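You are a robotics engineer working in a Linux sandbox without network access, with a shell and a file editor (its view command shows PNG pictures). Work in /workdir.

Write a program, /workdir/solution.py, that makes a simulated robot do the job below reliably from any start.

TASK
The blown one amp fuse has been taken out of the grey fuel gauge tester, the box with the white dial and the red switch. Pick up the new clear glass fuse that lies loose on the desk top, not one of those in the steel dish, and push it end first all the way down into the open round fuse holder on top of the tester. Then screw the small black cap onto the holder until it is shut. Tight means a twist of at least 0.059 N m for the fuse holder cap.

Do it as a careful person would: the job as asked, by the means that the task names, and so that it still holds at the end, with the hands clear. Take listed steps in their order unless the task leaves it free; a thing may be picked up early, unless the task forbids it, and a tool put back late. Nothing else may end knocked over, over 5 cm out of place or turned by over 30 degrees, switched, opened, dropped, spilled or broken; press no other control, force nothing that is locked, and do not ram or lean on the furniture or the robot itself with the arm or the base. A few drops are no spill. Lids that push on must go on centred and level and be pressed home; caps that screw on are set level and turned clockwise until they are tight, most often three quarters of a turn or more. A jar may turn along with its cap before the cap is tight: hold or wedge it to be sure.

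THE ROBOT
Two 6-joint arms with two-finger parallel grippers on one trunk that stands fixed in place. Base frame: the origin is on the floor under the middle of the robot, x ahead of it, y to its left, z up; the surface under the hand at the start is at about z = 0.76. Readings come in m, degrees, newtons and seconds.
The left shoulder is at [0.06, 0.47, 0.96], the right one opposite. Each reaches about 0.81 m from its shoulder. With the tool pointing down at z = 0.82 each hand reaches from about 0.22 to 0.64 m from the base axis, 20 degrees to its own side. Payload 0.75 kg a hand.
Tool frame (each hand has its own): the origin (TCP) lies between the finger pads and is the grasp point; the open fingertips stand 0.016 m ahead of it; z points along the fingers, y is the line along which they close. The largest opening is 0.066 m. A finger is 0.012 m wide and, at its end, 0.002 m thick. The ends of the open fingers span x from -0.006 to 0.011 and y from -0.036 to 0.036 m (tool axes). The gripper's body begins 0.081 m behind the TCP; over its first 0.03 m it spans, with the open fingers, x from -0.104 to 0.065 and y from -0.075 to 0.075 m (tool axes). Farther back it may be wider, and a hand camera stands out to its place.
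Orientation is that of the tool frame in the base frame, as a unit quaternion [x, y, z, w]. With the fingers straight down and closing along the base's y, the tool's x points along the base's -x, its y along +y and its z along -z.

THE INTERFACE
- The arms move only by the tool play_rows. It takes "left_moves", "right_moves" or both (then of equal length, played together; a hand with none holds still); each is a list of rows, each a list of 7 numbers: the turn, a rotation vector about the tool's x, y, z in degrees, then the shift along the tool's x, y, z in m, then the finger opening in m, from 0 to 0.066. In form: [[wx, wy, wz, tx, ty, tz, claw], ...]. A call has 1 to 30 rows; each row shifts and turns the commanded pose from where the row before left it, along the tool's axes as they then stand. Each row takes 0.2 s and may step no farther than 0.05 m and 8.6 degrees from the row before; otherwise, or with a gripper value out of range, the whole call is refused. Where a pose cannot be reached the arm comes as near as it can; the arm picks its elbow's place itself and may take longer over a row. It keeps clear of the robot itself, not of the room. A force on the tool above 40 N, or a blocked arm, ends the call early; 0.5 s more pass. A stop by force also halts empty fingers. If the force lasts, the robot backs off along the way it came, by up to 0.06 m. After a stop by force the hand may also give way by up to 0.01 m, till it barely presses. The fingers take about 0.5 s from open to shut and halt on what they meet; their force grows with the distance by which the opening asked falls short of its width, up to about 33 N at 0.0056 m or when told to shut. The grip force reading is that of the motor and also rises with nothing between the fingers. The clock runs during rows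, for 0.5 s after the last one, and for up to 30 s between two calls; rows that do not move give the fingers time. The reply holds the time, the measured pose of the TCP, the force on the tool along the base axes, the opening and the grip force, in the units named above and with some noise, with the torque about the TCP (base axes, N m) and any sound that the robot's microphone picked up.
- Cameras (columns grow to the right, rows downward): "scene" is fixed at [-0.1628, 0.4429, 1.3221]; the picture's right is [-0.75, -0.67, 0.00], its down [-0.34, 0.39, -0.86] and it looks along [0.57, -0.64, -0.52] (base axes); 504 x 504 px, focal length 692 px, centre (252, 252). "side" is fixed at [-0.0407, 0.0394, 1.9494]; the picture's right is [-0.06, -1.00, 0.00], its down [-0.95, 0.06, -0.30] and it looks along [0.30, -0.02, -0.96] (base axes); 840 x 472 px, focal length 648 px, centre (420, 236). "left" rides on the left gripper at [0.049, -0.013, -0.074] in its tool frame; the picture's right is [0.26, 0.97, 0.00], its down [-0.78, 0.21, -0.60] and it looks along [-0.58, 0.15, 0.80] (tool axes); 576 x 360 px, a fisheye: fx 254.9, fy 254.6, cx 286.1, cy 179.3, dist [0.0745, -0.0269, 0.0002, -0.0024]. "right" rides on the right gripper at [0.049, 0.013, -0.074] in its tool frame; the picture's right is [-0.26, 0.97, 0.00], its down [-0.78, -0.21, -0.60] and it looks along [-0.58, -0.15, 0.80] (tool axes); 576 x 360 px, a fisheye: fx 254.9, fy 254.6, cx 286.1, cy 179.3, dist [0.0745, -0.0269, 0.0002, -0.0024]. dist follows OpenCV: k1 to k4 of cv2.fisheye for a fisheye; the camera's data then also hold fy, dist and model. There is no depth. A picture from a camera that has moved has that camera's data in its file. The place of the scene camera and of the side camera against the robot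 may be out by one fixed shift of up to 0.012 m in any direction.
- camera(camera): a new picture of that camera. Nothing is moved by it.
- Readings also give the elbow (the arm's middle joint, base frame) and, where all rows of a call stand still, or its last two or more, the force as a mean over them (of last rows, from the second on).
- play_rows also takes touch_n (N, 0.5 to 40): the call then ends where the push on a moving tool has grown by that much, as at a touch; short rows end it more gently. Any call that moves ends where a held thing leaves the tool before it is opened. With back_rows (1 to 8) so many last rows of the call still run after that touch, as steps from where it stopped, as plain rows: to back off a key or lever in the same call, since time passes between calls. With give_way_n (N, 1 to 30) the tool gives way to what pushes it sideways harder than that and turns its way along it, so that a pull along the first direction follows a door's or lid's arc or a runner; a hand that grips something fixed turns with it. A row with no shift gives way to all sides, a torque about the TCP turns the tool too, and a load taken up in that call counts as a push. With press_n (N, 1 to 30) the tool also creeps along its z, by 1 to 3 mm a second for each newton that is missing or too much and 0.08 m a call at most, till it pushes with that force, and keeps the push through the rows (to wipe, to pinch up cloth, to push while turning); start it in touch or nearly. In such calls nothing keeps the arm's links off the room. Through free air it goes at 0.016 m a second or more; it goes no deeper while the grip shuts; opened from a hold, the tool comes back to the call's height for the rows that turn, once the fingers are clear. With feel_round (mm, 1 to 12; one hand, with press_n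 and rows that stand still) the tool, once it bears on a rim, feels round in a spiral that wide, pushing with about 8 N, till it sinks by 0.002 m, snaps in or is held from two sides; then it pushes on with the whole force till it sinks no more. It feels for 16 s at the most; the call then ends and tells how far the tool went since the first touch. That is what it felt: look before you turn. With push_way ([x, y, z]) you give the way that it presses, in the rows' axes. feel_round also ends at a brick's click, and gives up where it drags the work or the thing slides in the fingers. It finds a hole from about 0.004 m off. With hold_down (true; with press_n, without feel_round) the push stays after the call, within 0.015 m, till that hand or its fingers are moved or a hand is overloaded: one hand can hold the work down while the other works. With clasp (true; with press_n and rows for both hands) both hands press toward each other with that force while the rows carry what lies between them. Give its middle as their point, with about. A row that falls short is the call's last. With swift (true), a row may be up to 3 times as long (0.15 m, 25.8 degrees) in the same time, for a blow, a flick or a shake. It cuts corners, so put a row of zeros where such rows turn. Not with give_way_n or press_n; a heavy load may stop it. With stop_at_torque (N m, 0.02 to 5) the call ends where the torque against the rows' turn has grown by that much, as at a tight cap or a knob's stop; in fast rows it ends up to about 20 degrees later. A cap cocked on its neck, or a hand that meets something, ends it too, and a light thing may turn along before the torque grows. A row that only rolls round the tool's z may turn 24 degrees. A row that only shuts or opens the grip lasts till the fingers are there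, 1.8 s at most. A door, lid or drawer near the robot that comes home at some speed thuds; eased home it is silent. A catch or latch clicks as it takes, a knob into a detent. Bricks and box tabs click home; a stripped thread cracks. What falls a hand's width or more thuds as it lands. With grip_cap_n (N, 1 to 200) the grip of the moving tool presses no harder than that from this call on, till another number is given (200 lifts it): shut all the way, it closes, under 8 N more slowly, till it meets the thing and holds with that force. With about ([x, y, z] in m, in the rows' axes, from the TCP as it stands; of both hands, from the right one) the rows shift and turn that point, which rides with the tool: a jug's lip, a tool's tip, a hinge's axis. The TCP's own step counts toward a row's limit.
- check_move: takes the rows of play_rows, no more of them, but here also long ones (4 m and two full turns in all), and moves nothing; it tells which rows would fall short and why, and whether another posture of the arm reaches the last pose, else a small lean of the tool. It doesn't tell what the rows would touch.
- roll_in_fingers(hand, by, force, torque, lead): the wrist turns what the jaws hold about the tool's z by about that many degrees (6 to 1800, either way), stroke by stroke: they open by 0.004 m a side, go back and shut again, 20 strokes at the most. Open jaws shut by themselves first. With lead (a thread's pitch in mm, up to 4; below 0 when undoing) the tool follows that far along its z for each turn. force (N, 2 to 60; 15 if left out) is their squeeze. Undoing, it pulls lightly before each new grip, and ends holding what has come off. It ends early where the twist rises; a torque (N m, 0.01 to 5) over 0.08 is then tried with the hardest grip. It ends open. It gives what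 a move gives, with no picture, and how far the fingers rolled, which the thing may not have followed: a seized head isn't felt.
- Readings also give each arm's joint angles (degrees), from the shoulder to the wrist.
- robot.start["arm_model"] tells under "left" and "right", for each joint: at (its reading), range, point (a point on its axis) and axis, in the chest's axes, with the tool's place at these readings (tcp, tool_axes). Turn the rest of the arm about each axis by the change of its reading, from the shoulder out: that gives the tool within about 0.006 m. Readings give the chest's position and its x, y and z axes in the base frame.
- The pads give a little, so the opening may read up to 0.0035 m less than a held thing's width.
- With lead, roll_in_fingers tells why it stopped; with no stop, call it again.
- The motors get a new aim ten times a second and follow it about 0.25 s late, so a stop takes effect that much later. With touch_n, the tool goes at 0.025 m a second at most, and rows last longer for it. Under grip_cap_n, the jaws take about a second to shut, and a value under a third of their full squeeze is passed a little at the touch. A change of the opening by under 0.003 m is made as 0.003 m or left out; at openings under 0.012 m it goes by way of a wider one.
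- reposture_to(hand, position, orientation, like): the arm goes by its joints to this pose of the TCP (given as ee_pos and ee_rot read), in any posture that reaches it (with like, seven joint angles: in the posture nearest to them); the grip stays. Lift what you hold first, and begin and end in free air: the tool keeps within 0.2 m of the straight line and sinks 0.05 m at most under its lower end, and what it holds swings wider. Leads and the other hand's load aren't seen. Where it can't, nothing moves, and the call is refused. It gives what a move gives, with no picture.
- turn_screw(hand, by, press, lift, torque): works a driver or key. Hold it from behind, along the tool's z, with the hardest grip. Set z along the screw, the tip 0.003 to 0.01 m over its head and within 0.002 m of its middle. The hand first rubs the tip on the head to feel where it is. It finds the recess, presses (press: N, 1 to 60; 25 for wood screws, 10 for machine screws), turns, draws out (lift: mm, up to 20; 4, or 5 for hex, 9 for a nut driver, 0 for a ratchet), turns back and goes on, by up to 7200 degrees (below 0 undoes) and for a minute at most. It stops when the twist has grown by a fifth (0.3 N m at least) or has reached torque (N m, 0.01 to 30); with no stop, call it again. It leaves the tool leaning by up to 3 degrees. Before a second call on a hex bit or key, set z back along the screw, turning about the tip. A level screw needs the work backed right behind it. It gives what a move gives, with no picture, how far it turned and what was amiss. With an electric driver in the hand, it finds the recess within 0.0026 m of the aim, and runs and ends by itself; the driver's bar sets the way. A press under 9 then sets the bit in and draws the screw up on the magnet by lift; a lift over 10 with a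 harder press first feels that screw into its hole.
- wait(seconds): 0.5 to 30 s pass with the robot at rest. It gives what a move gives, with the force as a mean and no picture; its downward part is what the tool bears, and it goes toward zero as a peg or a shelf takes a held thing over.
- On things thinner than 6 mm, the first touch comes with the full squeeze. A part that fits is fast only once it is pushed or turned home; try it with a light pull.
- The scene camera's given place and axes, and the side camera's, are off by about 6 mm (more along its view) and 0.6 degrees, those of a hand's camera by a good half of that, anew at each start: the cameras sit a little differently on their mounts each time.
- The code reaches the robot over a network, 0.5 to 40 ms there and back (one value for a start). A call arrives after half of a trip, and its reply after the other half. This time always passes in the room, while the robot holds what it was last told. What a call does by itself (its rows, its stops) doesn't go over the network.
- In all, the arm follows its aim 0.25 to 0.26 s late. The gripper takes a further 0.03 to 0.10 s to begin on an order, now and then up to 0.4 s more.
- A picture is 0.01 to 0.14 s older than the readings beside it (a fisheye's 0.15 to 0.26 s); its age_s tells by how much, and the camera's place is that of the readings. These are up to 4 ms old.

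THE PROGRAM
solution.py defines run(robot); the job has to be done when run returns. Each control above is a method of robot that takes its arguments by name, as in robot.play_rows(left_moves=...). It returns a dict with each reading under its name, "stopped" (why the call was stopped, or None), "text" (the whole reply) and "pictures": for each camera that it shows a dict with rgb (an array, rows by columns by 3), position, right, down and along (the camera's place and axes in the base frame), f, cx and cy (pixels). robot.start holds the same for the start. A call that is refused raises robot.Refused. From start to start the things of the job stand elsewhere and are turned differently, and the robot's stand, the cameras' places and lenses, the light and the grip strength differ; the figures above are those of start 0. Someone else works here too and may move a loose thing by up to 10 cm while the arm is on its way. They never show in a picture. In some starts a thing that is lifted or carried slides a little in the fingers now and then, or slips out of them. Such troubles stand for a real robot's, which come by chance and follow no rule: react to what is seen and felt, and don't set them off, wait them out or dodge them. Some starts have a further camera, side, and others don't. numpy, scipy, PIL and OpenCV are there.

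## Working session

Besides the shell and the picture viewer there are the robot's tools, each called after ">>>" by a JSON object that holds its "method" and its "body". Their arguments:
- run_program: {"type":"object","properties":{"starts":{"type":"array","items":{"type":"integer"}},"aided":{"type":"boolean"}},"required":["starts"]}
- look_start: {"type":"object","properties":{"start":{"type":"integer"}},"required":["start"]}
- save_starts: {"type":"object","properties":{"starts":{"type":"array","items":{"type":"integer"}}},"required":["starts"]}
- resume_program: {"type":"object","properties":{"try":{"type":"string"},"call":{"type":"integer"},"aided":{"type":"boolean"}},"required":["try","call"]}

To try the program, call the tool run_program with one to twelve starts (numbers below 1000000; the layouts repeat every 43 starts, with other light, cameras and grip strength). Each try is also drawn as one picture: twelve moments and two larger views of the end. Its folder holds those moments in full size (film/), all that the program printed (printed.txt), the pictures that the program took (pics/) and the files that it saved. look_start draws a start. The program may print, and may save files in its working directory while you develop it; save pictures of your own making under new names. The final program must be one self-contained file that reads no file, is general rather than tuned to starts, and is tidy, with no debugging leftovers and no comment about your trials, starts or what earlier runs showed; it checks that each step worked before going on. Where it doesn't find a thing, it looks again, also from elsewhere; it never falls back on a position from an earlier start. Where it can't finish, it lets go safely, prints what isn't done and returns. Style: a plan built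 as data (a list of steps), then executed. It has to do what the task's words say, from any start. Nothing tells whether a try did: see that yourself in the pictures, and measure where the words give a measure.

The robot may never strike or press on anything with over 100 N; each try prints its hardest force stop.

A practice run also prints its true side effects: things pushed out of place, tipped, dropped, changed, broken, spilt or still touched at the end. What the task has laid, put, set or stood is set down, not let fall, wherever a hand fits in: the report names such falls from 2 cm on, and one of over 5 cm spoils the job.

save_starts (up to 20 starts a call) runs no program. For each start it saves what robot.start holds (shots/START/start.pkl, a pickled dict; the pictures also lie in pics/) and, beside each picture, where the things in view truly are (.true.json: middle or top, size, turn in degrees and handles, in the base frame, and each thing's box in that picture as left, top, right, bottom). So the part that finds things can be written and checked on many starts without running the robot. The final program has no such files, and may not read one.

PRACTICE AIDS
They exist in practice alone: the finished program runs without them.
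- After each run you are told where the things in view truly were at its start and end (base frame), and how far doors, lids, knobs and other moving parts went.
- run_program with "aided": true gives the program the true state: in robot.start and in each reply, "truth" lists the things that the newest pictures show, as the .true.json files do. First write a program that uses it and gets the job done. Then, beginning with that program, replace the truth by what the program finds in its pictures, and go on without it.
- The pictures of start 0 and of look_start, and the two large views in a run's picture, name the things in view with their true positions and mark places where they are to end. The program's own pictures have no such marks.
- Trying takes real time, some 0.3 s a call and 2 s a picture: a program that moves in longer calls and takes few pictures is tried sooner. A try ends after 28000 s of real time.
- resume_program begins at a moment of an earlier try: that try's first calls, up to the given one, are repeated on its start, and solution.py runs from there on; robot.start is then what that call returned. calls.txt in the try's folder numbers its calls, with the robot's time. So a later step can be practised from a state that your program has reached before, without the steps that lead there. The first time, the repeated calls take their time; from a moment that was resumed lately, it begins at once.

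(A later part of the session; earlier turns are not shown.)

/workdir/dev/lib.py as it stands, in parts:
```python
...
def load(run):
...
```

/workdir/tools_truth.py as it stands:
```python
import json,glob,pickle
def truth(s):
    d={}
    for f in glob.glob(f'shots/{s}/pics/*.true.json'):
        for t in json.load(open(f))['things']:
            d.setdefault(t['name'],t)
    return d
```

```bash
cd /workdir && cat parts/30_panel.py parts/40_finders.py parts/70_planner.py; cat dev/logger.py dev/build.sh dev/lib.py dev/ed.py
```

```text
# ---------------------------------------------------------------- the tester

class Panel:
    """A drawing of the tester's top. Its table is in mm from the fuse holder, with x away from the dial."""

    STEP = 0.25 * MM
    MIDDLE = np.array([-51.0, 18.0, 0.0]) * MM
    GLYPHS = {"F": "00 06 46,03 33", "E": "40 00 06 46,03 43", "L": "06 00 40", "U": "06 01 10 30 41 46",
              "S": "01 10 30 41 42 04 05 16 36 45", "N": "00 06 40 46", "O": "01 05 16 36 45 41 30 10 01",
              "D": "00 06 26 44 42 20 00", "R": "00 06 36 45 44 33 03,23 40", "A": "00 26 40,12 32",
              "1": "05 26 20,00 40", "2": "05 16 36 45 44 00 40", "/": "00 46"}
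    # text, grey, bottom and top, left and right of each letter
    LABELS = [("FUSE1A", 215, (-18.8, -15.0), (-9.7, -7.0, -5.8, -2.7, -1.4, 2.0, 3.4, 6.3, 9.4, 12.1, 13.0, 16.6)),
              ("ONOFF", 215, (-18.5, -14.8), (-54.8, -51.1, -49.7, -46.5, -41.1, -37.5, -36.1, -32.6, -32.0, -29.0)),
              ("SENDER", 215, (46.3, 49.8),
               (-49.7, -46.8, -45.5, -42.7, -41.4, -38.7, -37.2, -34.0, -32.7, -29.9, -28.6, -25.7)),
              ("FUEL", 70, (-1.4, 1.8), (-96.5, -94.3, -93.1, -90.4, -89.0, -86.7, -85.0, -83.1)),
              ("1/2", 70, (26.5, 29.5), (-92.6, -90.8, -89.8, -89.3, -88.3, -86.5)),
              ("F", 50, (19.0, 23.6), (-76.9, -73.7)),
              ("E", 50, (19.2, 23.6), (-105.4, -102.1))]
    DISCS = [((-89.6, 18.8), 31, 60), ((-89.6, 18.8), 28, 210), ((-90, 9.3), 2.9, 50), ((-40.8, 24.2), 3, 35),
             ((0, 0), 9, 50), ((0, 0), 4.2, 20)]
    TICKS = [(-89.5, 34.2, -89.4, 38.1), (-78.8, 32.0, -77.3, 35.4), (-70.4, 25.1, -67.4, 27.6),
             (-100.0, 32.0, -101.5, 35.5), (-90.0, 9.3, -111.5, 28.0)]
    # x, y, z, half width and half height of the marks that are tracked
    MARKS = np.array([(-6.5, -17, 0, 5.5, 4.5), (2.5, -17, 0, 5, 4.5), (13, -17, 0, 5.5, 4.5), (-50.5, -16.5, 0, 6.5, 4.5),
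                      (-35, -16.5, 0, 8, 4.5), (-45.5, 48, 0, 7, 4.5), (-32, 48, 0, 7, 4.5), (-90, 0, 0.2, 9, 4),
                      (-89.5, 28, 0.2, 5.5, 4), (-75.5, 21.5, 0.2, 4, 4.5), (-89.5, 36, 0.2, 3, 4),
                      (-78, 33.5, 0.2, 3.5, 4), (-100.75, 33.5, 0.2, 3.5, 4), (-90, 9.25, 2, 4.5, 4.5)]) * MM

    def __init__(self):
        self.corner = level_grid(self.MIDDLE, 0.095, 0.095, self.STEP)[0, 0, :2]
        self.image = np.full((761, 761, 3), (135, 80, 40), np.uint8)
        cv2.rectangle(self.image, *self.cells((-124.5, -23), (22.5, 59.5)), (85, 85, 80), -1, cv2.LINE_AA, 4)
        cv2.rectangle(self.image, *self.cells((-21.5, 29.5), (7.5, 50)), (25, 25, 25), -1, cv2.LINE_AA, 4)
        cv2.rectangle(self.image, *self.cells((-50.7, -6.4), (-30.5, 6.2)), (170, 40, 30), -1, cv2.LINE_AA, 4)
        for middle, radius, grey in self.DISCS:
            cv2.circle(self.image, *self.cells(middle), round(16 * radius * MM / self.STEP), (grey,) * 3, -1, cv2.LINE_AA, 4)
        for tick in self.TICKS:
            self.stroke([tick[:2], tick[2:]], 50)
        for text, grey, (bottom, top), edges in self.LABELS:
            for letter, left, right in zip(text, edges[::2], edges[1::2]):
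                for line in self.GLYPHS[letter].split(","):
                    self.stroke([(left + (right - left) * int(x) / 4, bottom + (top - bottom) * int(y) / 6)
                                 for x, y in line.split()], grey)
        self.image = self.image.astype(np.float32)
        soft = blurred(self.image[..., 1], 2.0)
        self.patches = [self.sample(level_grid(m[:3], m[3], m[4], self.STEP), soft) for m in self.MARKS]

    def cells(self, *points):
        return [tuple(int(v) for v in np.round(16 * (np.array(p) * MM - self.corner) / self.STEP)) for p in points]

    def stroke(self, points, grey):
        cv2.polylines(self.image, [np.array(self.cells(*points), np.int32)], False, (grey,) * 3, 2, cv2.LINE_AA, 4)

    def sample(self, points, image):
        return cv2.remap(image, ((points[..., :2] - self.corner) / self.STEP).astype(np.float32), None,
                         cv2.INTER_LINEAR, borderMode=cv2.BORDER_REPLICATE)

    @staticmethod
    def pattern(colours, shown, step):
        """Local contrast of brightness and of redness, which hardly depends on the light."""
        logs = np.log(colours + 15)
        both = np.dstack([logs[..., 1], 1.5 * (logs[..., 0] - logs[..., 1])])
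        weight = shown[..., None].astype(np.float32)
        around = blurred(both * weight, 0.008 / step) / (blurred(weight, 0.008 / step)[..., None] + 1e-3)
        return np.clip(both - around, -0.5, 0.5) * weight

    def search(self, view, middle, reach, yaws, step):
        """The best match of the whole panel with its middle near a point: score, holder's place and yaw."""
        colours, shown = view.sample(level_grid(at_height(middle, PANEL_Z), reach + 0.086, reach + 0.086, step / 2))
        colours, shown = blurred(colours, 0.8)[::2, ::2], shown[::2, ::2]
        seen, drawing = self.pattern(colours, shown, step), blurred(self.image, 0.5 * step / self.STEP)
        energy, offsets, best = (seen ** 2).sum(-1), level_grid(0, 0.086, 0.086, step), (0.0, None, None)
        for yaw in yaws:
            local = offsets @ about_z(yaw)
            inside = ((np.abs(local[..., 0]) < 0.075) & (np.abs(local[..., 1]) < 0.042)).astype(np.float32)
            wanted = self.pattern(self.sample(local + self.MIDDLE, drawing), inside > 0, step)
            power = (wanted ** 2).sum()
            score, offset = summit(cv2.matchTemplate(seen, wanted, cv2.TM_CCORR)
                                   / np.sqrt(power * (cv2.matchTemplate(energy, inside, cv2.TM_CCORR) + 0.1 * power)))
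            if score > best[0]:
                best = score, at_height(middle, PANEL_Z) + np.r_[offset * step, 0] - about_z(yaw) @ self.MIDDLE, yaw
        return best

    def match(self, view, holder, axes, slack):
        """The marks that are found within slack of where they should be: their panel points and pixels."""
        green, points, pixels = np.ascontiguousarray(view.rgb[..., 1]), [], []
        for mark, patch in zip(self.MARKS, self.patches):
            window, shown = view.sample(level_grid(mark[:3], mark[3] + slack, mark[4] + slack, self.STEP) @ axes.T + holder, green)
            score, offset = summit(cv2.matchTemplate(window, patch, cv2.TM_CCOEFF_NORMED))
            x, y = np.round(offset + slack / self.STEP).astype(int)
            if score > 0.68 and shown[y:y + patch.shape[0], x:x + patch.shape[1]].all():
                points.append(mark[:3])
                pixels.append(view.pixels(axes @ (mark[:3] + np.r_[offset * self.STEP, 0]) + holder))
        return np.reshape(points, (-1, 3)), np.reshape(pixels, (-1, 2))

    def follow(self, view, holder, yaw, doubt):
        """Locks onto the marks from a rough guess. Returns the holder's place, the panel's axes, points and pixels."""
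        spread = np.r_[[doubt] * 3, [4 * doubt] * 3]

        def placed(x):
            axes = turn(x[3:]) @ about_z(yaw)
            return holder + x[:3] + (about_z(yaw) - axes) @ self.MIDDLE, axes

        def errors(x):
            place, axes = placed(x)
            return view.pixels(points @ axes.T + place) - pixels

        x = np.zeros(6)
        for slack, noise in ((4 * MM, 1.0), (2 * MM, 0.4), (1 * MM, 0.2)):
            points, pixels = self.match(view, *placed(x), slack)
            x = fit(lambda x: errors(x) / noise, spread, x)
        good = flat(errors(x)) < 0.7
        return *placed(x), points[good], pixels[good]


# ---------------------------------------------------------------- fuse and cap

def cylinder(middle, axis, radius, length):
    """Points on the two rims of a cylinder."""
    across = np.cross(axis, np.eye(3)[np.argmin(np.abs(axis))])
    across /= np.linalg.norm(across)
    angles = np.arange(32)[:, None] * np.pi / 16
    rim = radius * (np.cos(angles) * across + np.sin(angles) * np.cross(axis, across))
    return middle + np.r_[rim - axis * length / 2, rim + axis * length / 2]


def unlike_wood(view, points, step, span):
    """How grey (0 to 1) and how dark each point of a level grid is against the wood within a span round it."""
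    colours, shown = view.sample(points)
    logs = np.log(colours + 6)
    maps = np.dstack([logs[..., 0] - logs[..., 2] + 0.5, logs[..., 0] - 2, logs[..., 0]])
    usual = cv2.medianBlur(np.clip(maps * 70, 0, 255).astype(np.uint8), round(span / step) // 2 * 2 + 1) / 70
    warmth = usual[..., 0] - 0.5
    grey = (usual[..., 0] - maps[..., 0]) / np.maximum(warmth, 0.45)
    return grey.astype(np.float32), (usual[..., 1] - maps[..., 1]).astype(np.float32), warmth, shown


def bare_wood(view, points, step):
    """For each point of a level grid, how far round it a picture shows nothing but desk top."""
    colours, shown = view.sample(points)
    logs = np.log(blurred(colours, 0.7) + 6)
    tint = np.dstack([logs[..., :1] - logs[..., 1:], logs[..., 0] - 2.8])
    warm = shown & (tint[..., 1] > 0.4) & (tint[..., 2] > 0.8)
    if not warm.any():
        return np.zeros(shown.shape)
    wood = shown & (np.abs(tint / np.median(tint[warm], 0) - 1) < 0.6).all(-1)
    return cv2.distanceTransform(np.pad(wood, 1).astype(np.uint8), cv2.DIST_L2, 3)[1:-1, 1:-1] * step


def peaks(scores, least, apart, most=4):
    """Row and column of the highest cells of a map that lie some cells apart."""
    scores, found = scores.copy(), []
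    while len(found) < most and scores.max() > least:
        y, x = np.unravel_index(np.argmax(scores), scores.shape)
        found.append((y, x))
        cv2.circle(scores, (int(x), int(y)), round(apart), 0, -1)
    return found


def spot_fuses(view, middle, reach, step):
    """Pairs of metal ends with bare wood all round, best first: score, middle and direction."""
    points = level_grid(at_height(middle, DESK_Z + FUSE_RADIUS), reach + 0.03, reach + 0.03, step)
    grey, dark, warmth, shown = unlike_wood(view, points, step, 0.021)
    metal = blurred(grey * (shown & (warmth > 0.2)), 1.6 * MM / step)
    clutter = np.where(shown, np.abs(blurred(grey, MM / step)) + 0.2 * np.abs(dark) + (warmth < 0.2), 0.15).astype(np.float32)
    offsets, half = level_grid(0, 0.028, 0.028, step), (FUSE_LENGTH - FUSE_END) / 2
    yaws, scores = np.arange(0, 180, 7.5) * DEG, []
    for yaw in yaws:
        along = heading(yaw)
        ends = [cv2.warpAffine(metal, np.c_[np.eye(2), side * half / step * along[:2]], metal.shape[::-1]) for side in (1, -1)]
        gap = flat(offsets - np.clip(offsets @ along, -half, half)[..., None] * along)
        ring = ((gap > 8 * MM) & (gap < 14 * MM)).astype(np.float32)
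        scores.append(np.minimum(*ends) - 2 * np.sqrt(np.abs(cv2.filter2D(clutter ** 2, -1, ring / ring.sum()))))
    best, which = np.max(scores, 0), np.argmax(scores, 0)
    return [(best[cell], points[cell], heading(yaws[which[cell]])) for cell in peaks(best, 0.02, 0.02 / step)]


def spot_caps(view, middle, reach, step):
    """Dark or grey patches of the cap's size with bare wood all round, best first: score, middle and direction."""
    points = level_grid(at_height(middle, DESK_Z + CAP_HEIGHT / 2), reach + 0.04, reach + 0.04, step)
    grey, dark, warmth, shown = unlike_wood(view, points, step, 0.055)
    colours = view.sample(points)[0]
    black = np.clip(np.maximum(grey, dark), 0, 1) * shown * (colours.min(-1) < 225)
    clutter = np.where(shown, np.maximum(black, (warmth < 0.1) & (colours[..., 0] < 200)), 0.3).astype(np.float32)
    body = np.zeros((2 * round(0.06 / step) + 1,) * 2, np.float32)
    found = []
    for cell in peaks(blurred(black, 4 * MM / step) - 1.5 * blurred(clutter, 20 * MM / step), 0.2, 0.02 / step, 8):
        rims = cylinder(points[cell], UP, CAP_RADIUS, CAP_HEIGHT) - view.position
        shade = rims * (points[cell] - view.position)[2] / rims[:, 2:] + view.position - points[cell]
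        corners = cv2.convexHull((shade[:, :2] / step + len(body) // 2).round().astype(np.int32))
        inside = cv2.fillConvexPoly(0 * body, corners, 1)
        gap = cv2.distanceTransform((inside == 0).astype(np.uint8), cv2.DIST_L2, 3) * step
        ring = ((gap > 2 * MM) & (gap < 10 * MM)).astype(np.float32)
        scores = cv2.filter2D(black, -1, inside / inside.sum()) - 2 * cv2.filter2D(clutter, -1, ring / ring.sum())
        scores[flat(points - points[cell]) > 0.01] = 0
        found += [(scores[best], points[best], -UP) for best in peaks(scores, 0.15, 1, 1)]
    return sorted(found, key=lambda item: -item[0])


def measure_fuse(view, middle, reach):
    """Middle and direction of a fuse that lies near a point, or None."""
    found = spot_fuses(view, middle, reach, 0.8 * MM)
    if not found or found[0][0] < 0.12:
        return None
    _, middle, along = found[0]
    ends = []
    for side in (1, -1):
        guess = middle + side * along * (FUSE_LENGTH - FUSE_END) / 2
        points = level_grid(guess, 0.018, 0.018, 0.4 * MM)
        grey = unlike_wood(view, points, 0.4 * MM, 0.021)[0]
        weight = np.clip(grey - 0.25, 0, 0.3) * (flat(points - guess) < 6 * MM) + 1e-6
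        ends.append((points * weight[..., None]).sum((0, 1)) / weight.sum())
    return np.mean(ends, 0), heading(bearing(ends[0] - ends[1]))


def measure_cap(view, middle, reach):
    """Middle and direction of a cap that stands near a point, or None."""
    found = spot_caps(view, middle, reach, 1.2 * MM)
    if not found or found[0][0] < 0.36:
        return None
    middle = found[0][1]
    contrast, offset = settle(lambda x: view.contrast(cylinder(middle + np.r_[x, 0], UP, CAP_RADIUS, CAP_HEIGHT)), 4 * MM, 0.6 * MM)
    return (middle + np.r_[offset, 0], -UP) if contrast > 0.4 else None


# ---------------------------------------------------------------- which arm, and which way round

Choice = namedtuple("Choice", "merit arm yaw lean width")
YAWS = np.arange(0, 360, 15) * DEG
GAP = 7 * MM  # between a thing and each open finger
PADS = np.array([3.9, 0, 13]) * MM
CAP_MIDDLE = CAP_SEAT + CAP_HEIGHT / 2


def best_of(choices):
    return max(choices, key=lambda choice: choice.merit)


def standing(axis):
    return abs(axis[2]) > 0.7


def grip_point(thing, lean):
    """A thing's middle in the tool frame. The fuse is thin, so the fingertips go right down to the desk."""
    if thing.name == "cap":
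        return PADS
    return FINGER[0] + np.array([5 * MM + 6.4 * MM * lean, 0, FUSE_RADIUS]) @ tool_axes(0, lean)


class Planner:
    """Rates poses of the hands: merit 1 is a comfortable posture with room to spare, under 0 is out of the question."""

    def __init__(self, bench):
        self.bench = bench

    def merit(self, arm, point, goal, axes, width, beside=None):
        position = goal - axes @ point
        low, high = arm.posture(position, axes), arm.posture(position + 0.05 * UP, axes)
        merit = min(arm.ease(low), arm.ease(high), 25 * DEG) / (25 * DEG)
        if merit <= 0:
            return -1.0
        skin = hand_skin(position, axes, width + 2 * GAP)
        room = self.bench.distance(skin) - MM
        if beside is not None:
            room = min(room, np.linalg.norm(skin - beside, axis=-1).min() - 0.02)
        camera = position + axes @ arm.mount[0]
        unknown = camera[2] < DESK_Z + 0.07 and flat(camera) > flat(goal) and self.bench.room_at(camera) < 0.03
        return min(merit, room / (5 * MM)) - 0.1 * abs(low[3]) - 0.4 * unknown + 0.05 * (arm is self.bench.working)

    def at_holder(self, arm, point, height, lean, width):
        """The best yaw for bringing a point of the tool to a height over the holder."""
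        goal = self.bench.holder + height * UP
        return best_of(Choice(self.merit(arm, point, goal, tool_axes(yaw, lean), width), arm, yaw, lean, width) for yaw in YAWS)

    def upright(self):
        """The arm that comes down best on the holder, leaning no more than its reach demands."""
        choices = [self.at_holder(arm, PADS, CAP_MIDDLE, lean, 2 * CAP_RADIUS)
                   for arm, lean in product(self.bench.arms, np.arange(0, 25, 6) * DEG)]
        return best_of(choice._replace(merit=choice.merit - 2.5 * choice.lean) for choice in choices)

    def fitting(self, arm, thing, point, lean):
        """How to bring a thing that is held at a point to the holder, with the tool at a lean."""
        height = CAP_MIDDLE if thing is self.bench.cap else FUSE_LENGTH / 2 - 7 * MM
        return self.at_holder(arm, point, height, lean, 2 * thing.radius)

    def on_desk(self, arm, thing, middle, yaw, lean, width):
        other = self.bench.cap.middle if thing is self.bench.fuse else None
        merit = self.merit(arm, grip_point(thing, lean), middle, tool_axes(yaw, lean), width, other)
        return Choice(merit - 0.4 * lean, arm, yaw, lean, width)

    def grasps(self, arm, thing, middle, axis, leans, endwise=False):
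        """Ways to take a thing by its sides, or a lying one by its ends."""
        yaws = YAWS[::2] if standing(axis) else bearing(axis) + np.array([0, np.pi]) + endwise * np.pi / 2
        width = thing.length if endwise else 2 * thing.radius
        return [self.on_desk(arm, thing, middle, yaw, lean * DEG, width) for yaw, lean in product(yaws, leans)]

    def delivery(self, thing, middle, axis, fittings):
        """The best grasp with which an arm also gets a thing to the holder; fittings keeps what has been rated.

        A lying thing is taken with the hand leaning one way, and stood on end by leaning it the other way.
        """
        choices = []
        leans, tipping = ((0, 15, 30), 0) if standing(axis) else ((45,), np.pi / 2)
        for arm in self.bench.arms:
            for grasp in self.grasps(arm, thing, middle, axis, leans):
                key = arm, grasp.lean - tipping
                if key not in fittings:
                    fittings[key] = self.fitting(arm, thing, grip_point(thing, grasp.lean), key[1]).merit
                choices.append(grasp._replace(merit=min(grasp.merit + 0.2 * tipping, fittings[key])))
        return best_of(choices)

    def layby(self, thing, grasp, fittings):
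        """The nearest bare spot where a held thing can be put down for a good delivery: its merit, place and yaw."""
        spots = self.bench.desk[::5, ::5][self.bench.room[::5, ::5] > 0.035]
        best = -1.0, None, None
        for spot in sorted(spots, key=lambda spot: flat(spot - thing.middle))[:250]:
            middle = at_height(spot, thing.middle[2])
            puts = [self.on_desk(grasp.arm, thing, middle, yaw, grasp.lean, grasp.width) for yaw in YAWS]
            for put in [best_of(puts)] if standing(thing.axis) else puts:
                if put.merit > best[0]:
                    axis = about_z(put.yaw - grasp.yaw) @ thing.axis
                    merit = min(put.merit + 0.15, self.delivery(thing, middle, axis, fittings).merit) - 0.5 * flat(spot - thing.middle)
                    best = max(best, (merit, middle, put.yaw), key=lambda option: option[0])
            if best[0] > 1 - 0.5 * flat(spot - thing.middle) - 0.15:
                break
        return best

    def route(self, thing):
        """A grasp, and where to put the thing down on the way if no arm can bring it to the holder at one go."""
        fittings = {}
        direct = self.delivery(thing, thing.middle, thing.axis, fittings)
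        if direct.merit < 0.65:
            ways = [((0, 15, 30, 45), False)] + [((0, 15), True)] * (not standing(thing.axis))
            grasp = best_of(grasp for arm, way in product(self.bench.arms, ways)
                            for grasp in self.grasps(arm, thing, thing.middle, thing.axis, *way))
            merit, *layby = self.layby(thing, grasp, fittings)
            if min(merit, grasp.merit + 0.15) > max(direct.merit + 0.15, 0):
                return grasp, layby
        return direct, None




# ---- dev harness
import pickle, time, sys, traceback
np.set_printoptions(precision=4, suppress=True, linewidth=170)
LOG=[]; ARMS={}; BENCH=[]
class Logger:
    def __init__(s, robot): s.r=robot; s.start=robot.start; s.Refused=robot.Refused; s.n=globals().get('RES',{}).get('n',0)
    def __getattr__(s, name):
        def call(**kw):
            rep=getattr(s.r,name)(**kw); s.n+=1
            f=sys._getframe(1); names=[]
            while f and len(names)<7: names.append(f.f_code.co_name); f=f.f_back
            LOG.append(dict(n=s.n,call=name,kw=kw,rep=rep,who=names,arms={h:(a.joints.copy(),a.aim.copy(),a.faults.copy(),a.mount,a.opening) for h,a in ARMS.items()},extra={k:np.copy(getattr(BENCH[0],k)) for k in ('holder','yaw')} if BENCH else None))
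            return rep
        return call
_init=Arm.__init__
def _init2(s,robot,hand): _init(s,robot,hand); ARMS[hand]=s
Arm.__init__=_init2
_binit=Bench.__init__
def _binit2(s,*a): _binit(s,*a); BENCH.append(s)
Bench.__init__=_binit2
def note(tag,**kw): LOG.append(dict(n=-1,call='note',tag=tag,**kw))
_run=run
def run(robot):
    lg=Logger(robot)
    try: _run(lg)
    except Exception: traceback.print_exc(file=sys.stdout)
    finally: pickle.dump(dict(start=lg.start,log=LOG),open('log.pkl','wb'))
#!/bin/sh
# build.sh experiment.py : parts + experiment + logger
cd /workdir; cat parts/[1-8]*.py "$1" dev/logger.py > solution.py; python3 -m py_compile solution.py
import pickle,time,glob,sys,json
exec(''.join(open(f).read() for f in sorted(glob.glob('/workdir/parts/[1-8]*.py'))))
np.set_printoptions(precision=2,suppress=True,linewidth=170)
sys.path.insert(0,'/workdir')
from tools_truth import truth
def start(s): return pickle.load(open(f'/workdir/shots/{s}/start.pkl','rb'))
def show(im,k=1,g=1.0):
    im=np.asarray(im,np.float32)
    if im.ndim==2: im=np.dstack([im]*3)
    im=(255*(np.clip(im,0,255)/255)**g).astype(np.uint8)[...,::-1]
    return np.ascontiguousarray(cv2.resize(im,None,fx=k,fy=k,interpolation=cv2.INTER_CUBIC) if k!=1 else im)
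def sheet(ims,cols,path='/workdir/view/a.png'):
    h=max(i.shape[0] for i in ims); w=max(i.shape[1] for i in ims); rows=(len(ims)+cols-1)//cols
    o=np.zeros((rows*(h+2),cols*(w+2),3),np.uint8)
    for n,i in enumerate(ims): y,x=(n//cols)*(h+2),(n%cols)*(w+2); o[y:y+i.shape[0],x:x+i.shape[1]]=i
    cv2.imwrite(path,o)
def label(im,t): cv2.putText(im,str(t),(2,11),0,0.4,(0,255,255),1); return im
class FakeRobot:
    def __init__(s,start): s.start=start
def load(run):
    D=pickle.load(open(glob.glob(f'/workdir/runs/{run}*/log.pkl')[0],'rb')); fr=FakeRobot(D['start']); A={h:Arm(fr,h) for h in HANDS}; V=[]
    for e in D['log']:
        if e['call']=='camera':
            c=e['kw']['camera']; v=View(e['rep']['pictures'][c]); v.n=e['n']; v.cam=c; v.who=e['who']; v.truth={t['name']:t for t in e['rep'].get('truth',[])}
            if c in HANDS:
                a=A[c]; a.joints,a.aim,a.faults,a.mount,a.opening=e['arms'][c]
                v.position,v.axes=a.camera(a.joints,a.faults); v.tool=a.pose(); v.opening=a.opening; v.joints=a.joints; v.faults=a.faults
                for finger in fingers(FINGER,a.opening): v.hide(finger@v.tool[1].T+v.tool[0],2)
            V.append(v)
    return D,V,A
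def crop(v,pt,w=50,h=45,k=4,g=0.6,draw=()):
    c=np.round(v.pixels(pt)).astype(int); im=show(np.pad(v.rgb,((200,200),(200,200),(0,0)))[np.clip(c[1],0,v.rgb.shape[0])-h+200:,np.clip(c[0],0,v.rgb.shape[1])-w+200:][:2*h,:2*w],k,g)
    for P,col in draw: cv2.polylines(im,[((v.outline(P)-c+[w,h]+.5)*k*16).astype(np.int32)],True,col,1,cv2.LINE_AA,4)
    return label(im,v.n)
def sub(path, old, new, count=1):
    path='/workdir/parts/'+[f for f in __import__('os').listdir('/workdir/parts') if f.startswith(path)][0]
    s=open(path).read(); assert s.count(old)>=1, (path, old); open(path,'w').write(s.replace(old,new,count))
def between(path, a, b, new):
    path='/workdir/parts/'+[f for f in __import__('os').listdir('/workdir/parts') if f.startswith(path)][0]
    s=open(path).read(); i=s.index(a); j=s.index(b,i); open(path,'w').write(s[:i]+new+s[j:])
```

>>> {"method": "run_program", "body": {"starts": [9,11,16,26], "aided": true}}

```text
start 9: the program ran to its end; ended at 536 s after 502 calls; force stops 0; side effects: none; picture: runs/024_start9/film.png
truly, at the start (base frame, m): one amp fuse middle [0.42, -0.11, 0.763], turned -90.0 degrees; tester fuse holder top [0.394, 0.14, 0.794], turned 94.0 degrees; fuel gauge tester middle [0.37, 0.086, 0.795], turned 94.0 degrees; tester switch middle [0.397, 0.1, 0.814], turned to -10.0 degrees (shut -10.0, open 10.0); fuel gauge needle middle [0.384, 0.039, 0.812], turned to -0.0 degrees (shut 0.0, open 100.0); tester battery middle [0.331, 0.038, 0.796], turned 94.0 degrees; test probe middle [0.564, 0.212, 0.768], turned 108.0 degrees; fuse holder cap middle [0.49, -0.13, 0.77], turned -90.0 degrees; test probe middle [0.589, 0.203, 0.768], turned 104.0 degrees; black lead plug middle [0.66, 0.252,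 0.797], turned -70.0 degrees; red lead plug middle [0.678, 0.22, 0.797], turned -70.0 degrees; keyboard tray middle [0.489, 0.07, 0.648], slid to 0.0 (shut 0.0, open 0.28); multimeter dial middle [0.713, 0.255, 0.801], turned to 0.0 degrees (shut 0.0, open 135.0); multimeter middle [0.727, 0.261, 0.78], turned -70.0 degrees; test lead middle [0.716, 0.269, 0.764]; smoked five amp fuse middle [0.66, -0.138, 0.767], turned -90.0 degrees
truly, at the end (base frame, m): one amp fuse middle [0.396, 0.139, 0.81], turned -31.0 degrees; tester fuse holder top [0.395, 0.138, 0.794], turned 91.0 degrees; fuel gauge tester middle [0.368, 0.086, 0.795], turned 91.0 degrees; fuse holder cap middle [0.395, 0.138, 0.821], turned 142.0 degrees; tester switch middle [0.396, 0.098, 0.814], turned to -10.0 degrees (shut -10.0, open 10.0); tester battery middle [0.326, 0.04, 0.796], turned 91.0 degrees; fuel gauge needle middle [0.38, 0.038, 0.812], turned to 0.0 degrees (shut 0.0, open 100.0)
truly, parts that move: tester switch turns from -10 (shut) to 10 (open) degrees: -10 at the start, -10 to -10 on the way, -10 at the end; fuel gauge needle turns from 0 (shut) to 100 (open) degrees: -0 at the start, -0 to -0 on the way, 0 at the end; keyboard tray slides from 0 (shut) to 280 (open) mm: 0 at the start, 0 to 0 on the way, 0 at the end; multimeter dial turns from 0 (shut) to 135 (open) degrees: 0 at the start, 0 to 0 on the way, 0 at the end; monitor power key slides from 0 (shut) to 1 (open) mm: -0 at the start, -0 to -0 on the way, -0 at the end; soldering iron power key slides from 0 (shut) to 1 (open) mm: -0 at the start, -0 to -0 on the way, -0 at the end
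calibrated right 12 0.34
seen [-0.3 -0.4  0. ]
route fuse [ 0.4166 -0.11    0.7632] 1.05 right 179 0 [array([ 0.322 , -0.028 ,  0.7632]), np.float64(2.8797932657906435)]
picked [ 2.1  0.  12.8] 0.0047
calibrated left 12 0.43
seen [ 0.9 -0.6  0. ]
route fuse [ 0.3372 -0.0231  0.7632] 0.92 left 345 45 None
picked [-0.   0.  20.1] 0.0047
in hand 0.99 [0.8 0. ]
landed [0. 0. 0.] [-1.  -0.6 -0.5]
in hand 0.99 [ 0.  -0.1]
landed [0.2 0.2 0. ] [ 1.6 -1.6 -8.3]
press [23.7 16.2] 8 19.6
seen [-0.6 -0.1  0. ]
route cap [ 0.4874 -0.1293  0.77  ] 0.94 right 30 15 [array([ 0.322, -0.048,  0.77 ]), np.float64(1.0471975511965976)]
picked [ 1.4  0.  11.7] 0.0151
seen [-0.1  0.3  0. ]
route cap [ 0.3387 -0.0369  0.77  ] 0.83 left 300 15 None
picked [ 3.4  0.  12. ] 0.0158
fuse top 0.9 [ 1.6 -2.5]
in hand 0.87 [-0.4  0.2]
landed [0. 0. 0.] [-0.5  1.4 -8. ]
press [8.  1.1] 9 15.4
twists 36 0.05 [0.13 0.05 0.15 0.01 0.19 0.18 0.39] [ 0.2  0.  10.5]

start 11: the program ran to its end; ended at 477 s after 434 calls; force stops 0; side effects: none; picture: runs/024_start11/film.png
truly, at the start (base frame, m): one amp fuse middle [0.37, -0.11, 0.763], turned -90.0 degrees; tester fuse holder top [0.342, 0.052, 0.794], turned 92.0 degrees; fuel gauge tester middle [0.315, 0.0, 0.795], turned 92.0 degrees; tester switch middle [0.343, 0.012, 0.814], turned to -10.0 degrees (shut -10.0, open 10.0); fuel gauge needle middle [0.327, -0.048, 0.812], turned to -0.0 degrees (shut 0.0, open 100.0); tester battery middle [0.273, -0.047, 0.796], turned 92.0 degrees; fuse holder cap middle [0.44, -0.13, 0.77], turned -90.0 degrees; test probe middle [0.514, 0.212, 0.768], turned 108.0 degrees; test probe middle [0.539, 0.203, 0.768], turned 104.0 degrees; smoked five amp fuse middle [0.61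, -0.138, 0.767], turned -90.0 degrees; red lead plug middle [0.628, 0.22, 0.797], turned -70.0 degrees; fifteen amp fuse middle [0.614, -0.126, 0.767], turned -95.0 degrees; five amp fuse middle [0.61, -0.114, 0.767], turned -85.0 degrees; black lead plug middle [0.61, 0.252, 0.797], turned -70.0 degrees; fuse dish middle [0.61, -0.115, 0.77], turned -90.0 degrees; smoked one amp fuse middle [0.635, -0.12, 0.767], turned 0.0 degrees
truly, at the end (base frame, m): one amp fuse middle [0.344, 0.052, 0.81], turned -147.0 degrees; tester fuse holder top [0.343, 0.052, 0.794], turned 91.0 degrees; fuel gauge tester middle [0.316, 0.0, 0.795], turned 91.0 degrees; fuse holder cap middle [0.343, 0.052, 0.821], turned 58.0 degrees; fuel gauge needle middle [0.327, -0.048, 0.812], turned to 0.0 degrees (shut 0.0, open 100.0); tester battery middle [0.274, -0.046, 0.796], turned 91.0 degrees; test probe middle [0.514, 0.212, 0.768], turned 108.0 degrees; tester switch middle [0.344, 0.012, 0.814], turned to -10.0 degrees (shut -10.0, open 10.0)
truly, parts that move: tester switch turns from -10 (shut) to 10 (open) degrees: -10 at the start, -10 to -10 on the way, -10 at the end; fuel gauge needle turns from 0 (shut) to 100 (open) degrees: -0 at the start, -0 to -0 on the way, 0 at the end; monitor power key slides from 0 (shut) to 1 (open) mm: -0 at the start, -0 to -0 on the way, -0 at the end; soldering iron power key slides from 0 (shut) to 1 (open) mm: -0 at the start, -0 to -0 on the way, -0 at the end
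calibrated right 12 0.38
seen [ 0.6  0.5 -0. ]
route fuse [ 0.3638 -0.1042  0.7632] 1.05 right 270 0 [array([ 0.382 , -0.108 ,  0.7632]), np.float64(0.0)]
picked [ 1.8 -0.  12.8] 0.0308
seen [ 0.4 -0.5 -0. ]
route fuse [ 0.3806 -0.1086  0.7632] 0.91 right 91 45 None
picked [-0.2  0.  20.3] 0.0048
in hand 0.92 [0.1 0.4]
landed [0. 0. 0.] [ 1.1  0.5 -6.4]
calibrated left 11 0.8
press [23.8 16.1] 9 18.9
seen [0.6 0.3 0. ]
route cap [ 0.4346 -0.1229  0.77  ] 0.94 right 60 15 None
picked [ 2.3 -0.  12.2] 0.0155
fuse top 0.99 [ 0.8 -2.5]
in hand 0.85 [0.1 0.1]
landed [0. 0. 0.] [ 1.   1.7 -0.4]
fuse top 0.98 [1.8 0.4]
in hand 0.83 [0. 0.]
landed [0. 0. 0.] [ 0.6 -0.3 -8.6]
press [7.4 1.5] 6 12.6
twists 35 0.04 [0.07 0.07 0.14 0.08 0.2  0.18 0.38] [-0.4  1.2  9.9]

start 16: the program ran to its end; ended at 620 s after 670 calls; force stops 0; side effects: none; picture: runs/024_start16/film.png
truly, at the start (base frame, m): one amp fuse middle [0.37, -0.11, 0.763], turned -90.0 degrees; tester fuse holder top [0.454, -0.024, 0.794], turned -81.0 degrees; fuel gauge tester middle [0.473, 0.032, 0.795], turned -81.0 degrees; fuel gauge needle middle [0.455, 0.077, 0.812], turned to -0.0 degrees (shut 0.0, open 100.0); tester switch middle [0.447, 0.016, 0.814], turned to -10.0 degrees (shut -10.0, open 10.0); tester battery middle [0.508, 0.083, 0.796], turned -81.0 degrees; test probe middle [0.514, 0.212, 0.768], turned 108.0 degrees; test probe middle [0.539, 0.203, 0.768], turned 104.0 degrees; fuse holder cap middle [0.44, -0.13, 0.77], turned -90.0 degrees; black lead plug middle [0.61, 0.252, 0.797], turned -70.0 degrees; red lead plug middle [0.628, 0.22, 0.797], turned -70.0 degrees; multimeter dial middle [0.663, 0.255, 0.801], turned to 0.0 degrees (shut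 0.0, open 135.0); multimeter middle [0.678, 0.26, 0.78], turned -70.0 degrees; test lead middle [0.667, 0.269, 0.764]; five amp fuse middle [0.61, -0.114, 0.767], turned -85.0 degrees; fuse dish middle [0.61, -0.115, 0.77], turned -90.0 degrees
truly, at the end (base frame, m): one amp fuse middle [0.44, -0.029, 0.81], turned 108.0 degrees; tester fuse holder top [0.44, -0.029, 0.794], turned -88.0 degrees; fuel gauge tester middle [0.467, 0.024, 0.795], turned -88.0 degrees; test probe middle [0.514, 0.212, 0.768], turned 108.0 degrees
truly, parts that move: fuel gauge needle turns from 0 (shut) to 100 (open) degrees: -0 at the start, -0 to -0 on the way, 0 at the end; tester switch turns from -10 (shut) to 10 (open) degrees: -10 at the start, -10 to -10 on the way, -10 at the end; multimeter dial turns from 0 (shut) to 135 (open) degrees: 0 at the start, 0 to 0 on the way, 0 at the end; monitor power key slides from 0 (shut) to 1 (open) mm: -0 at the start, -0 to -0 on the way, -0 at the end; soldering iron power key slides from 0 (shut) to 1 (open) mm: -0 at the start, -0 to -0 on the way, -0 at the end
calibrated right 10 0.85
seen [-1.5  0.7  0. ]
route fuse [ 0.3839 -0.1077  0.7632] 0.92 right -1 45 None
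picked [-0.9 -0.  20.9] 0.0048
in hand 0.88 [-0.5 -0.2]
landed [0. 0. 0.] [-0.4  1.4  0.9]
in hand 0.89 [0.  0.1]
landed [ 0.  -0.2  0. ] [ 0.8  0.5 -3.3]
in hand 0.84 [ 0.  -0.1]
landed [-0.2 -0.5  0. ] [ 2.2  0.8 -2.8]
in hand 0.9 [0. 0.]
landed [-0.2 -0.5  0. ] [ 1.6  1.1 -3.5]
in hand 0.86 [0. 0.]
landed [-0.2 -0.5  0. ] [ 0.9 -0.  -2.3]
in hand 0.85 [0. 0.]
landed [-0.2 -0.8  0. ] [ 0.6 -0.1 -2.8]
in hand 0.88 [0. 0.]
landed [-0.5 -1.   0. ] [ 1.5  1.1 -3.9]
in hand 0.88 [0. 0.]
landed [-0.5 -1.   0. ] [ 0.8  0.3 -3.3]
trouble, trying to put the fuse into the holder: the fuse does not go in
seen [-1.2  0.3 -0. ]
route fuse [ 0.3855 -0.1079  0.7632] 0.92 right -1 45 None
picked [-0.4 -0.  20.5] 0.0048
in hand 0.96 [-0.1  0.1]
landed [0. 0. 0.] [1.  2.7 1.1]
in hand 0.98 [ 0.  -0.2]
landed [0. 0. 0.] [1.3 1.  0.8]
in hand 0.94 [0. 0.]
landed [-0.2  0.   0. ] [ 0.8  0.7 -6.2]
press [21.1 14.8] 10 19.1
seen [-1.4 -0.7  0. ]
route cap [ 0.4538 -0.1274  0.77  ] 0.93 right 30 15 None
picked [ 4.9  0.  12.3] 0.0155
fuse top 0.96 [2.2 2.1]
in hand 0.81 [-2.1 -0.8]
landed [0. 0. 0.] [-0.6 -1.7 -9.1]
press [ 6.9 -0.6] 8 12.2
twists 27 0.02 [0.01 0.1  0.05 0.02 0.05 0.06 0.07] [ 3.1 -0.9 10.8]
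twists 37 0.02 [-0.    0.03  0.01  0.09  0.07  0.26  0.28] [ 2.1  0.  11.3]

start 26: the program ran to its end; ended at 393 s after 405 calls; force stops 0; side effects: none; picture: runs/024_start26/film.png
truly, at the start (base frame, m): one amp fuse middle [0.339, 0.255, 0.763], turned -45.0 degrees; tester fuse holder top [0.33, 0.314, 0.794], turned 45.0 degrees; fuel gauge tester middle [0.273, 0.298, 0.795], turned 45.0 degrees; fuel gauge needle middle [0.247, 0.256, 0.812], turned to -0.0 degrees (shut 0.0, open 100.0); tester switch middle [0.301, 0.286, 0.814], turned to -10.0 degrees (shut -10.0, open 10.0); monitor screen middle [0.498, 0.742, 0.981], turned to 0.0 degrees (shut -4.0, open 14.0); fuse holder cap middle [0.403, 0.29, 0.77], turned -45.0 degrees; five amp fuse middle [0.512, 0.422, 0.767], turned -40.0 degrees; fuse dish middle [0.513, 0.421, 0.77], turned -45.0 degrees; red lead plug middle [0.289, 0.671, 0.797], turned -25.0 degrees; tester battery middle [0.211, 0.297, 0.796], turned 45.0 degrees; fifteen amp fuse middle [0.523, 0.416, 0.767], turned -50.0 degrees; smoked one amp fuse middle [0.534, 0.435, 0.767], turned 45.0 degrees; smoked five amp fuse middle [0.529, 0.405, 0.767], turned -45.0 degrees; test probe middle [0.238, 0.596, 0.768], turned 149.0 degrees; black lead plug middle [0.253, 0.68, 0.797], turned -25.0 degrees
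truly, at the end (base frame, m): one amp fuse middle [0.332, 0.314, 0.81], turned -99.0 degrees; tester fuse holder top [0.332, 0.314, 0.794], turned 45.0 degrees; fuel gauge tester middle [0.275, 0.298, 0.795], turned 45.0 degrees; fuse holder cap middle [0.332, 0.314, 0.821], turned -6.0 degrees; tester switch middle [0.303, 0.286, 0.814], turned to -10.0 degrees (shut -10.0, open 10.0); fuel gauge needle middle [0.248, 0.257, 0.812], turned to -0.0 degrees (shut 0.0, open 100.0); tester battery middle [0.213, 0.297, 0.796], turned 45.0 degrees; test probe middle [0.213, 0.584, 0.768], turned 153.0 degrees; test probe middle [0.238, 0.596, 0.768], turned 149.0 degrees; red lead plug middle [0.289, 0.671, 0.797], turned -25.0 degrees; five amp fuse middle [0.512, 0.422, 0.767], turned -40.0 degrees; fuse dish middle [0.513, 0.421, 0.77], turned -45.0 degrees; fifteen amp fuse middle [0.523, 0.416, 0.767], turned -50.0 degrees; smoked five amp fuse middle [0.529, 0.405, 0.767], turned -45.0 degrees; smoked one amp fuse middle [0.534, 0.435, 0.767], turned 45.0 degrees; monitor power key middle [0.585, 0.532, 0.842], slid to -0.0 (shut 0.0, open 0.001)
truly, parts that move: fuel gauge needle turns from 0 (shut) to 100 (open) degrees: -0 at the start, -0 to -0 on the way, -0 at the end; tester switch turns from -10 (shut) to 10 (open) degrees: -10 at the start, -10 to -10 on the way, -10 at the end; monitor screen turns from -4 (shut) to 14 (open) degrees: 0 at the start, 0 to 0 on the way, 0 at the end; multimeter dial turns from 0 (shut) to 135 (open) degrees: 0 at the start, 0 to 0 on the way, 0 at the end; monitor power key slides from 0 (shut) to 1 (open) mm: -0 at the start, -0 to -0 on the way, -0 at the end; soldering iron power key slides from 0 (shut) to 1 (open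) mm: -0 at the start, -0 to -0 on the way, -0 at the end
calibrated left 11 0.88
seen [-0.1  0.4  0. ]
route fuse [0.3296 0.2466 0.7632] 1.04 left 313 0 [array([0.362 , 0.232 , 0.7632]), np.float64(6.021385919380437)]
picked [ 3.3 -0.  12.8] 0.0307
seen [-0.1  0.3 -0. ]
route fuse [0.3644 0.2308 0.7632] 0.97 left 76 45 None
picked [-1.2  0.  21.3] 0.0048
in hand 0.94 [1.1 0. ]
landed [0. 0. 0.] [ 1.4 -1.2 -0.1]
in hand 0.82 [ 0.1 -0.1]
landed [0. 0. 0.] [-0.7  1.   0.5]
in hand 0.84 [0. 0.]
landed [ 0.2 -0.2  0. ] [ 1.2 -1.  -5.1]
press [16.4 16. ] 3 27.3
seen [-0.3 -0.7  0. ]
route cap [0.3936 0.2799 0.77  ] 1.04 left 240 0 None
picked [ 3.4  0.  12.5] 0.0152
fuse top 0.95 [ 1.8 -1.1]
in hand 0.57 [1.2 0.1]
landed [0. 0. 0.] [-0.8  0.1 -7.8]
press [8.2 2.4] 6 22.6
twists 37 0.14 [0.14 0.19 0.23 0.24 0.22 0.26 0.36] [0.2 0.4 9.2]
```

View /workdir/runs/024_start16/film.png

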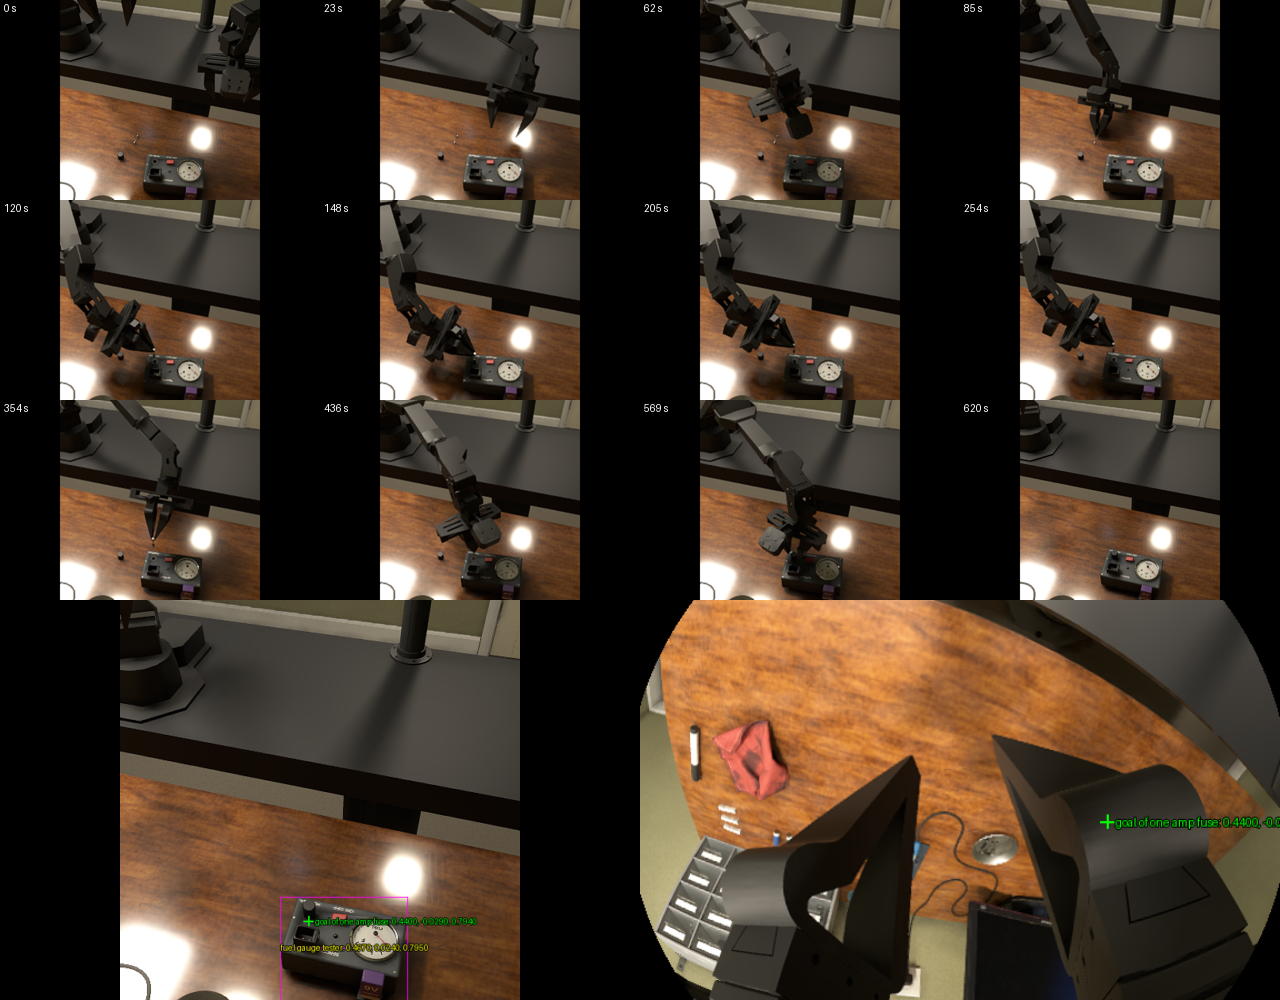

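```bash
cd /workdir && cat dev/tr.py; cat dev/stops.py; cat runs/024_start16/calls.txt | tail -5; ls runs/024_start16 runs/024_start16/film
```

```text
# tr.py RUN hand n0 n1 : true pose rel. holder, lead, joints lead, force
exec(open('dev/lib.py').read())
D,V,A=load(sys.argv[1]); h=sys.argv[2]; a=A[h]; n0,n1=int(sys.argv[3]),int(sys.argv[4])
for e in D['log']:
    if n0<=e['n']<=n1 and e['call']!='camera':
        a.joints,a.aim,a.faults,a.mount,a.opening=e['arms'][h]; a.note(e['rep']); r=e['rep']; p,ax=a.pose(); q=a.pose(a.aim)[0]
        pt=np.array(eval(sys.argv[5]))*MM if len(sys.argv)>5 else np.zeros(3)
        print(e['n'],'/'.join(w for w in e['who'][1:4]),len(e['kw'].get(h+'_moves',[])),'at',((p+ax@pt-e['extra']['holder'])/MM).round(1),'aim',((q-p)/MM).round(1),'dq',((a.aim-a.joints)/DEG).round(1),'F',r[h+'_contact_force'],'o',round(r[h+'_opening']/MM,1),'STOP' if r['stopped'] else '')
import pickle,sys,glob
for run in sys.argv[1:]:
  for f in sorted(glob.glob(f'/workdir/runs/{run}*/log.pkl')):
    D=pickle.load(open(f,'rb'))
    for e in D['log']:
        if e['n']>0 and e['rep'].get('stopped'): print(f.split('/')[3],e['n'],e['who'][1:6],e['rep']['stopped'][:90])
666 609.7 s play_rows
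667 613.7 s play_rows
668 614.7 s wait
669 614.7 s camera
670 619.9 s play_rows
runs/024_start16:
calls.txt
film
film.png
log.pkl
pics
printed.txt
solution.py

runs/024_start16/film:
00_0s.png
01_23s.png
02_62s.png
03_85s.png
04_120s.png
05_148s.png
06_205s.png
07_254s.png
08_354s.png
09_436s.png
10_569s.png
11_620s.png
```

```bash
cd /workdir && python3 - <<'E'
exec(open('dev/lib.py').read())
D,V,A=load('024_start16')
last=None
for e in D['log']:
    w=tuple(e['who'][1:7]); k=[x for x in w if x in('mate','pick','put_down','push_fuse','tighten_cap','lower_cap','hover','calibrate','confirm','lower','fuse_lean','press')]
    if k!=last: print(e['n'],k,end=' | ')
    last=k
E
```

```text
1 [] | 5 ['calibrate'] | 41 ['confirm'] | 47 ['pick'] | 49 ['lower', 'pick'] | 71 ['pick'] | 78 ['hover', 'mate'] | 82 ['mate'] | 83 ['lower', 'mate'] | 99 ['mate'] | 102 ['hover', 'mate'] | 106 ['mate'] | 107 ['lower', 'mate'] | 129 ['mate'] | 132 ['hover', 'mate'] | 136 ['mate'] | 137 ['lower', 'mate'] | 158 ['mate'] | 161 ['hover', 'mate'] | 165 ['mate'] | 166 ['lower', 'mate'] | 186 ['mate'] | 189 ['hover', 'mate'] | 193 ['mate'] | 194 ['lower', 'mate'] | 215 ['mate'] | 218 ['hover', 'mate'] | 222 ['mate'] | 223 ['lower', 'mate'] | 246 ['mate'] | 249 ['hover', 'mate'] | 253 ['mate'] | 254 ['lower', 'mate'] | 277 ['mate'] | 280 ['hover', 'mate'] | 284 ['mate'] | 285 ['lower', 'mate'] | 306 ['mate'] | 309 [] | 313 ['put_down'] | 317 ['lower', 'put_down'] | 335 ['put_down'] | 340 ['confirm'] | 349 ['pick'] | 351 ['lower', 'pick'] | 372 ['pick'] | 379 ['hover', 'mate'] | 383 ['mate'] | 384 ['lower', 'mate'] | 401 ['mate'] | 404 ['hover', 'mate'] | 408 ['mate'] | 409 ['lower', 'mate'] | 427 ['mate'] | 430 ['hover', 'mate'] | 434 ['mate'] | 435 ['lower', 'mate'] | 460 ['push_fuse'] | 465 ['hover']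 | 466 ['hover', 'push_fuse'] | 469 ['push_fuse'] | 470 ['lower', 'push_fuse'] | 493 ['press', 'push_fuse'] | 502 ['push_fuse'] | 506 ['confirm'] | 516 ['pick'] | 518 ['lower', 'pick'] | 533 ['pick'] | 540 ['fuse_lean', 'mate'] | 543 ['hover', 'mate'] | 547 ['mate'] | 548 ['lower', 'mate'] | 566 ['press', 'lower_cap'] | 573 ['lower_cap'] | 578 ['hover'] | 579 ['hover', 'tighten_cap'] | 582 ['tighten_cap'] | 583 ['lower', 'tighten_cap'] | 591 ['tighten_cap'] | 625 ['hover'] | 626 ['hover', 'tighten_cap'] | 629 ['tighten_cap'] | 630 ['lower', 'tighten_cap'] | 650 ['tighten_cap'] | 667 [] | 
```

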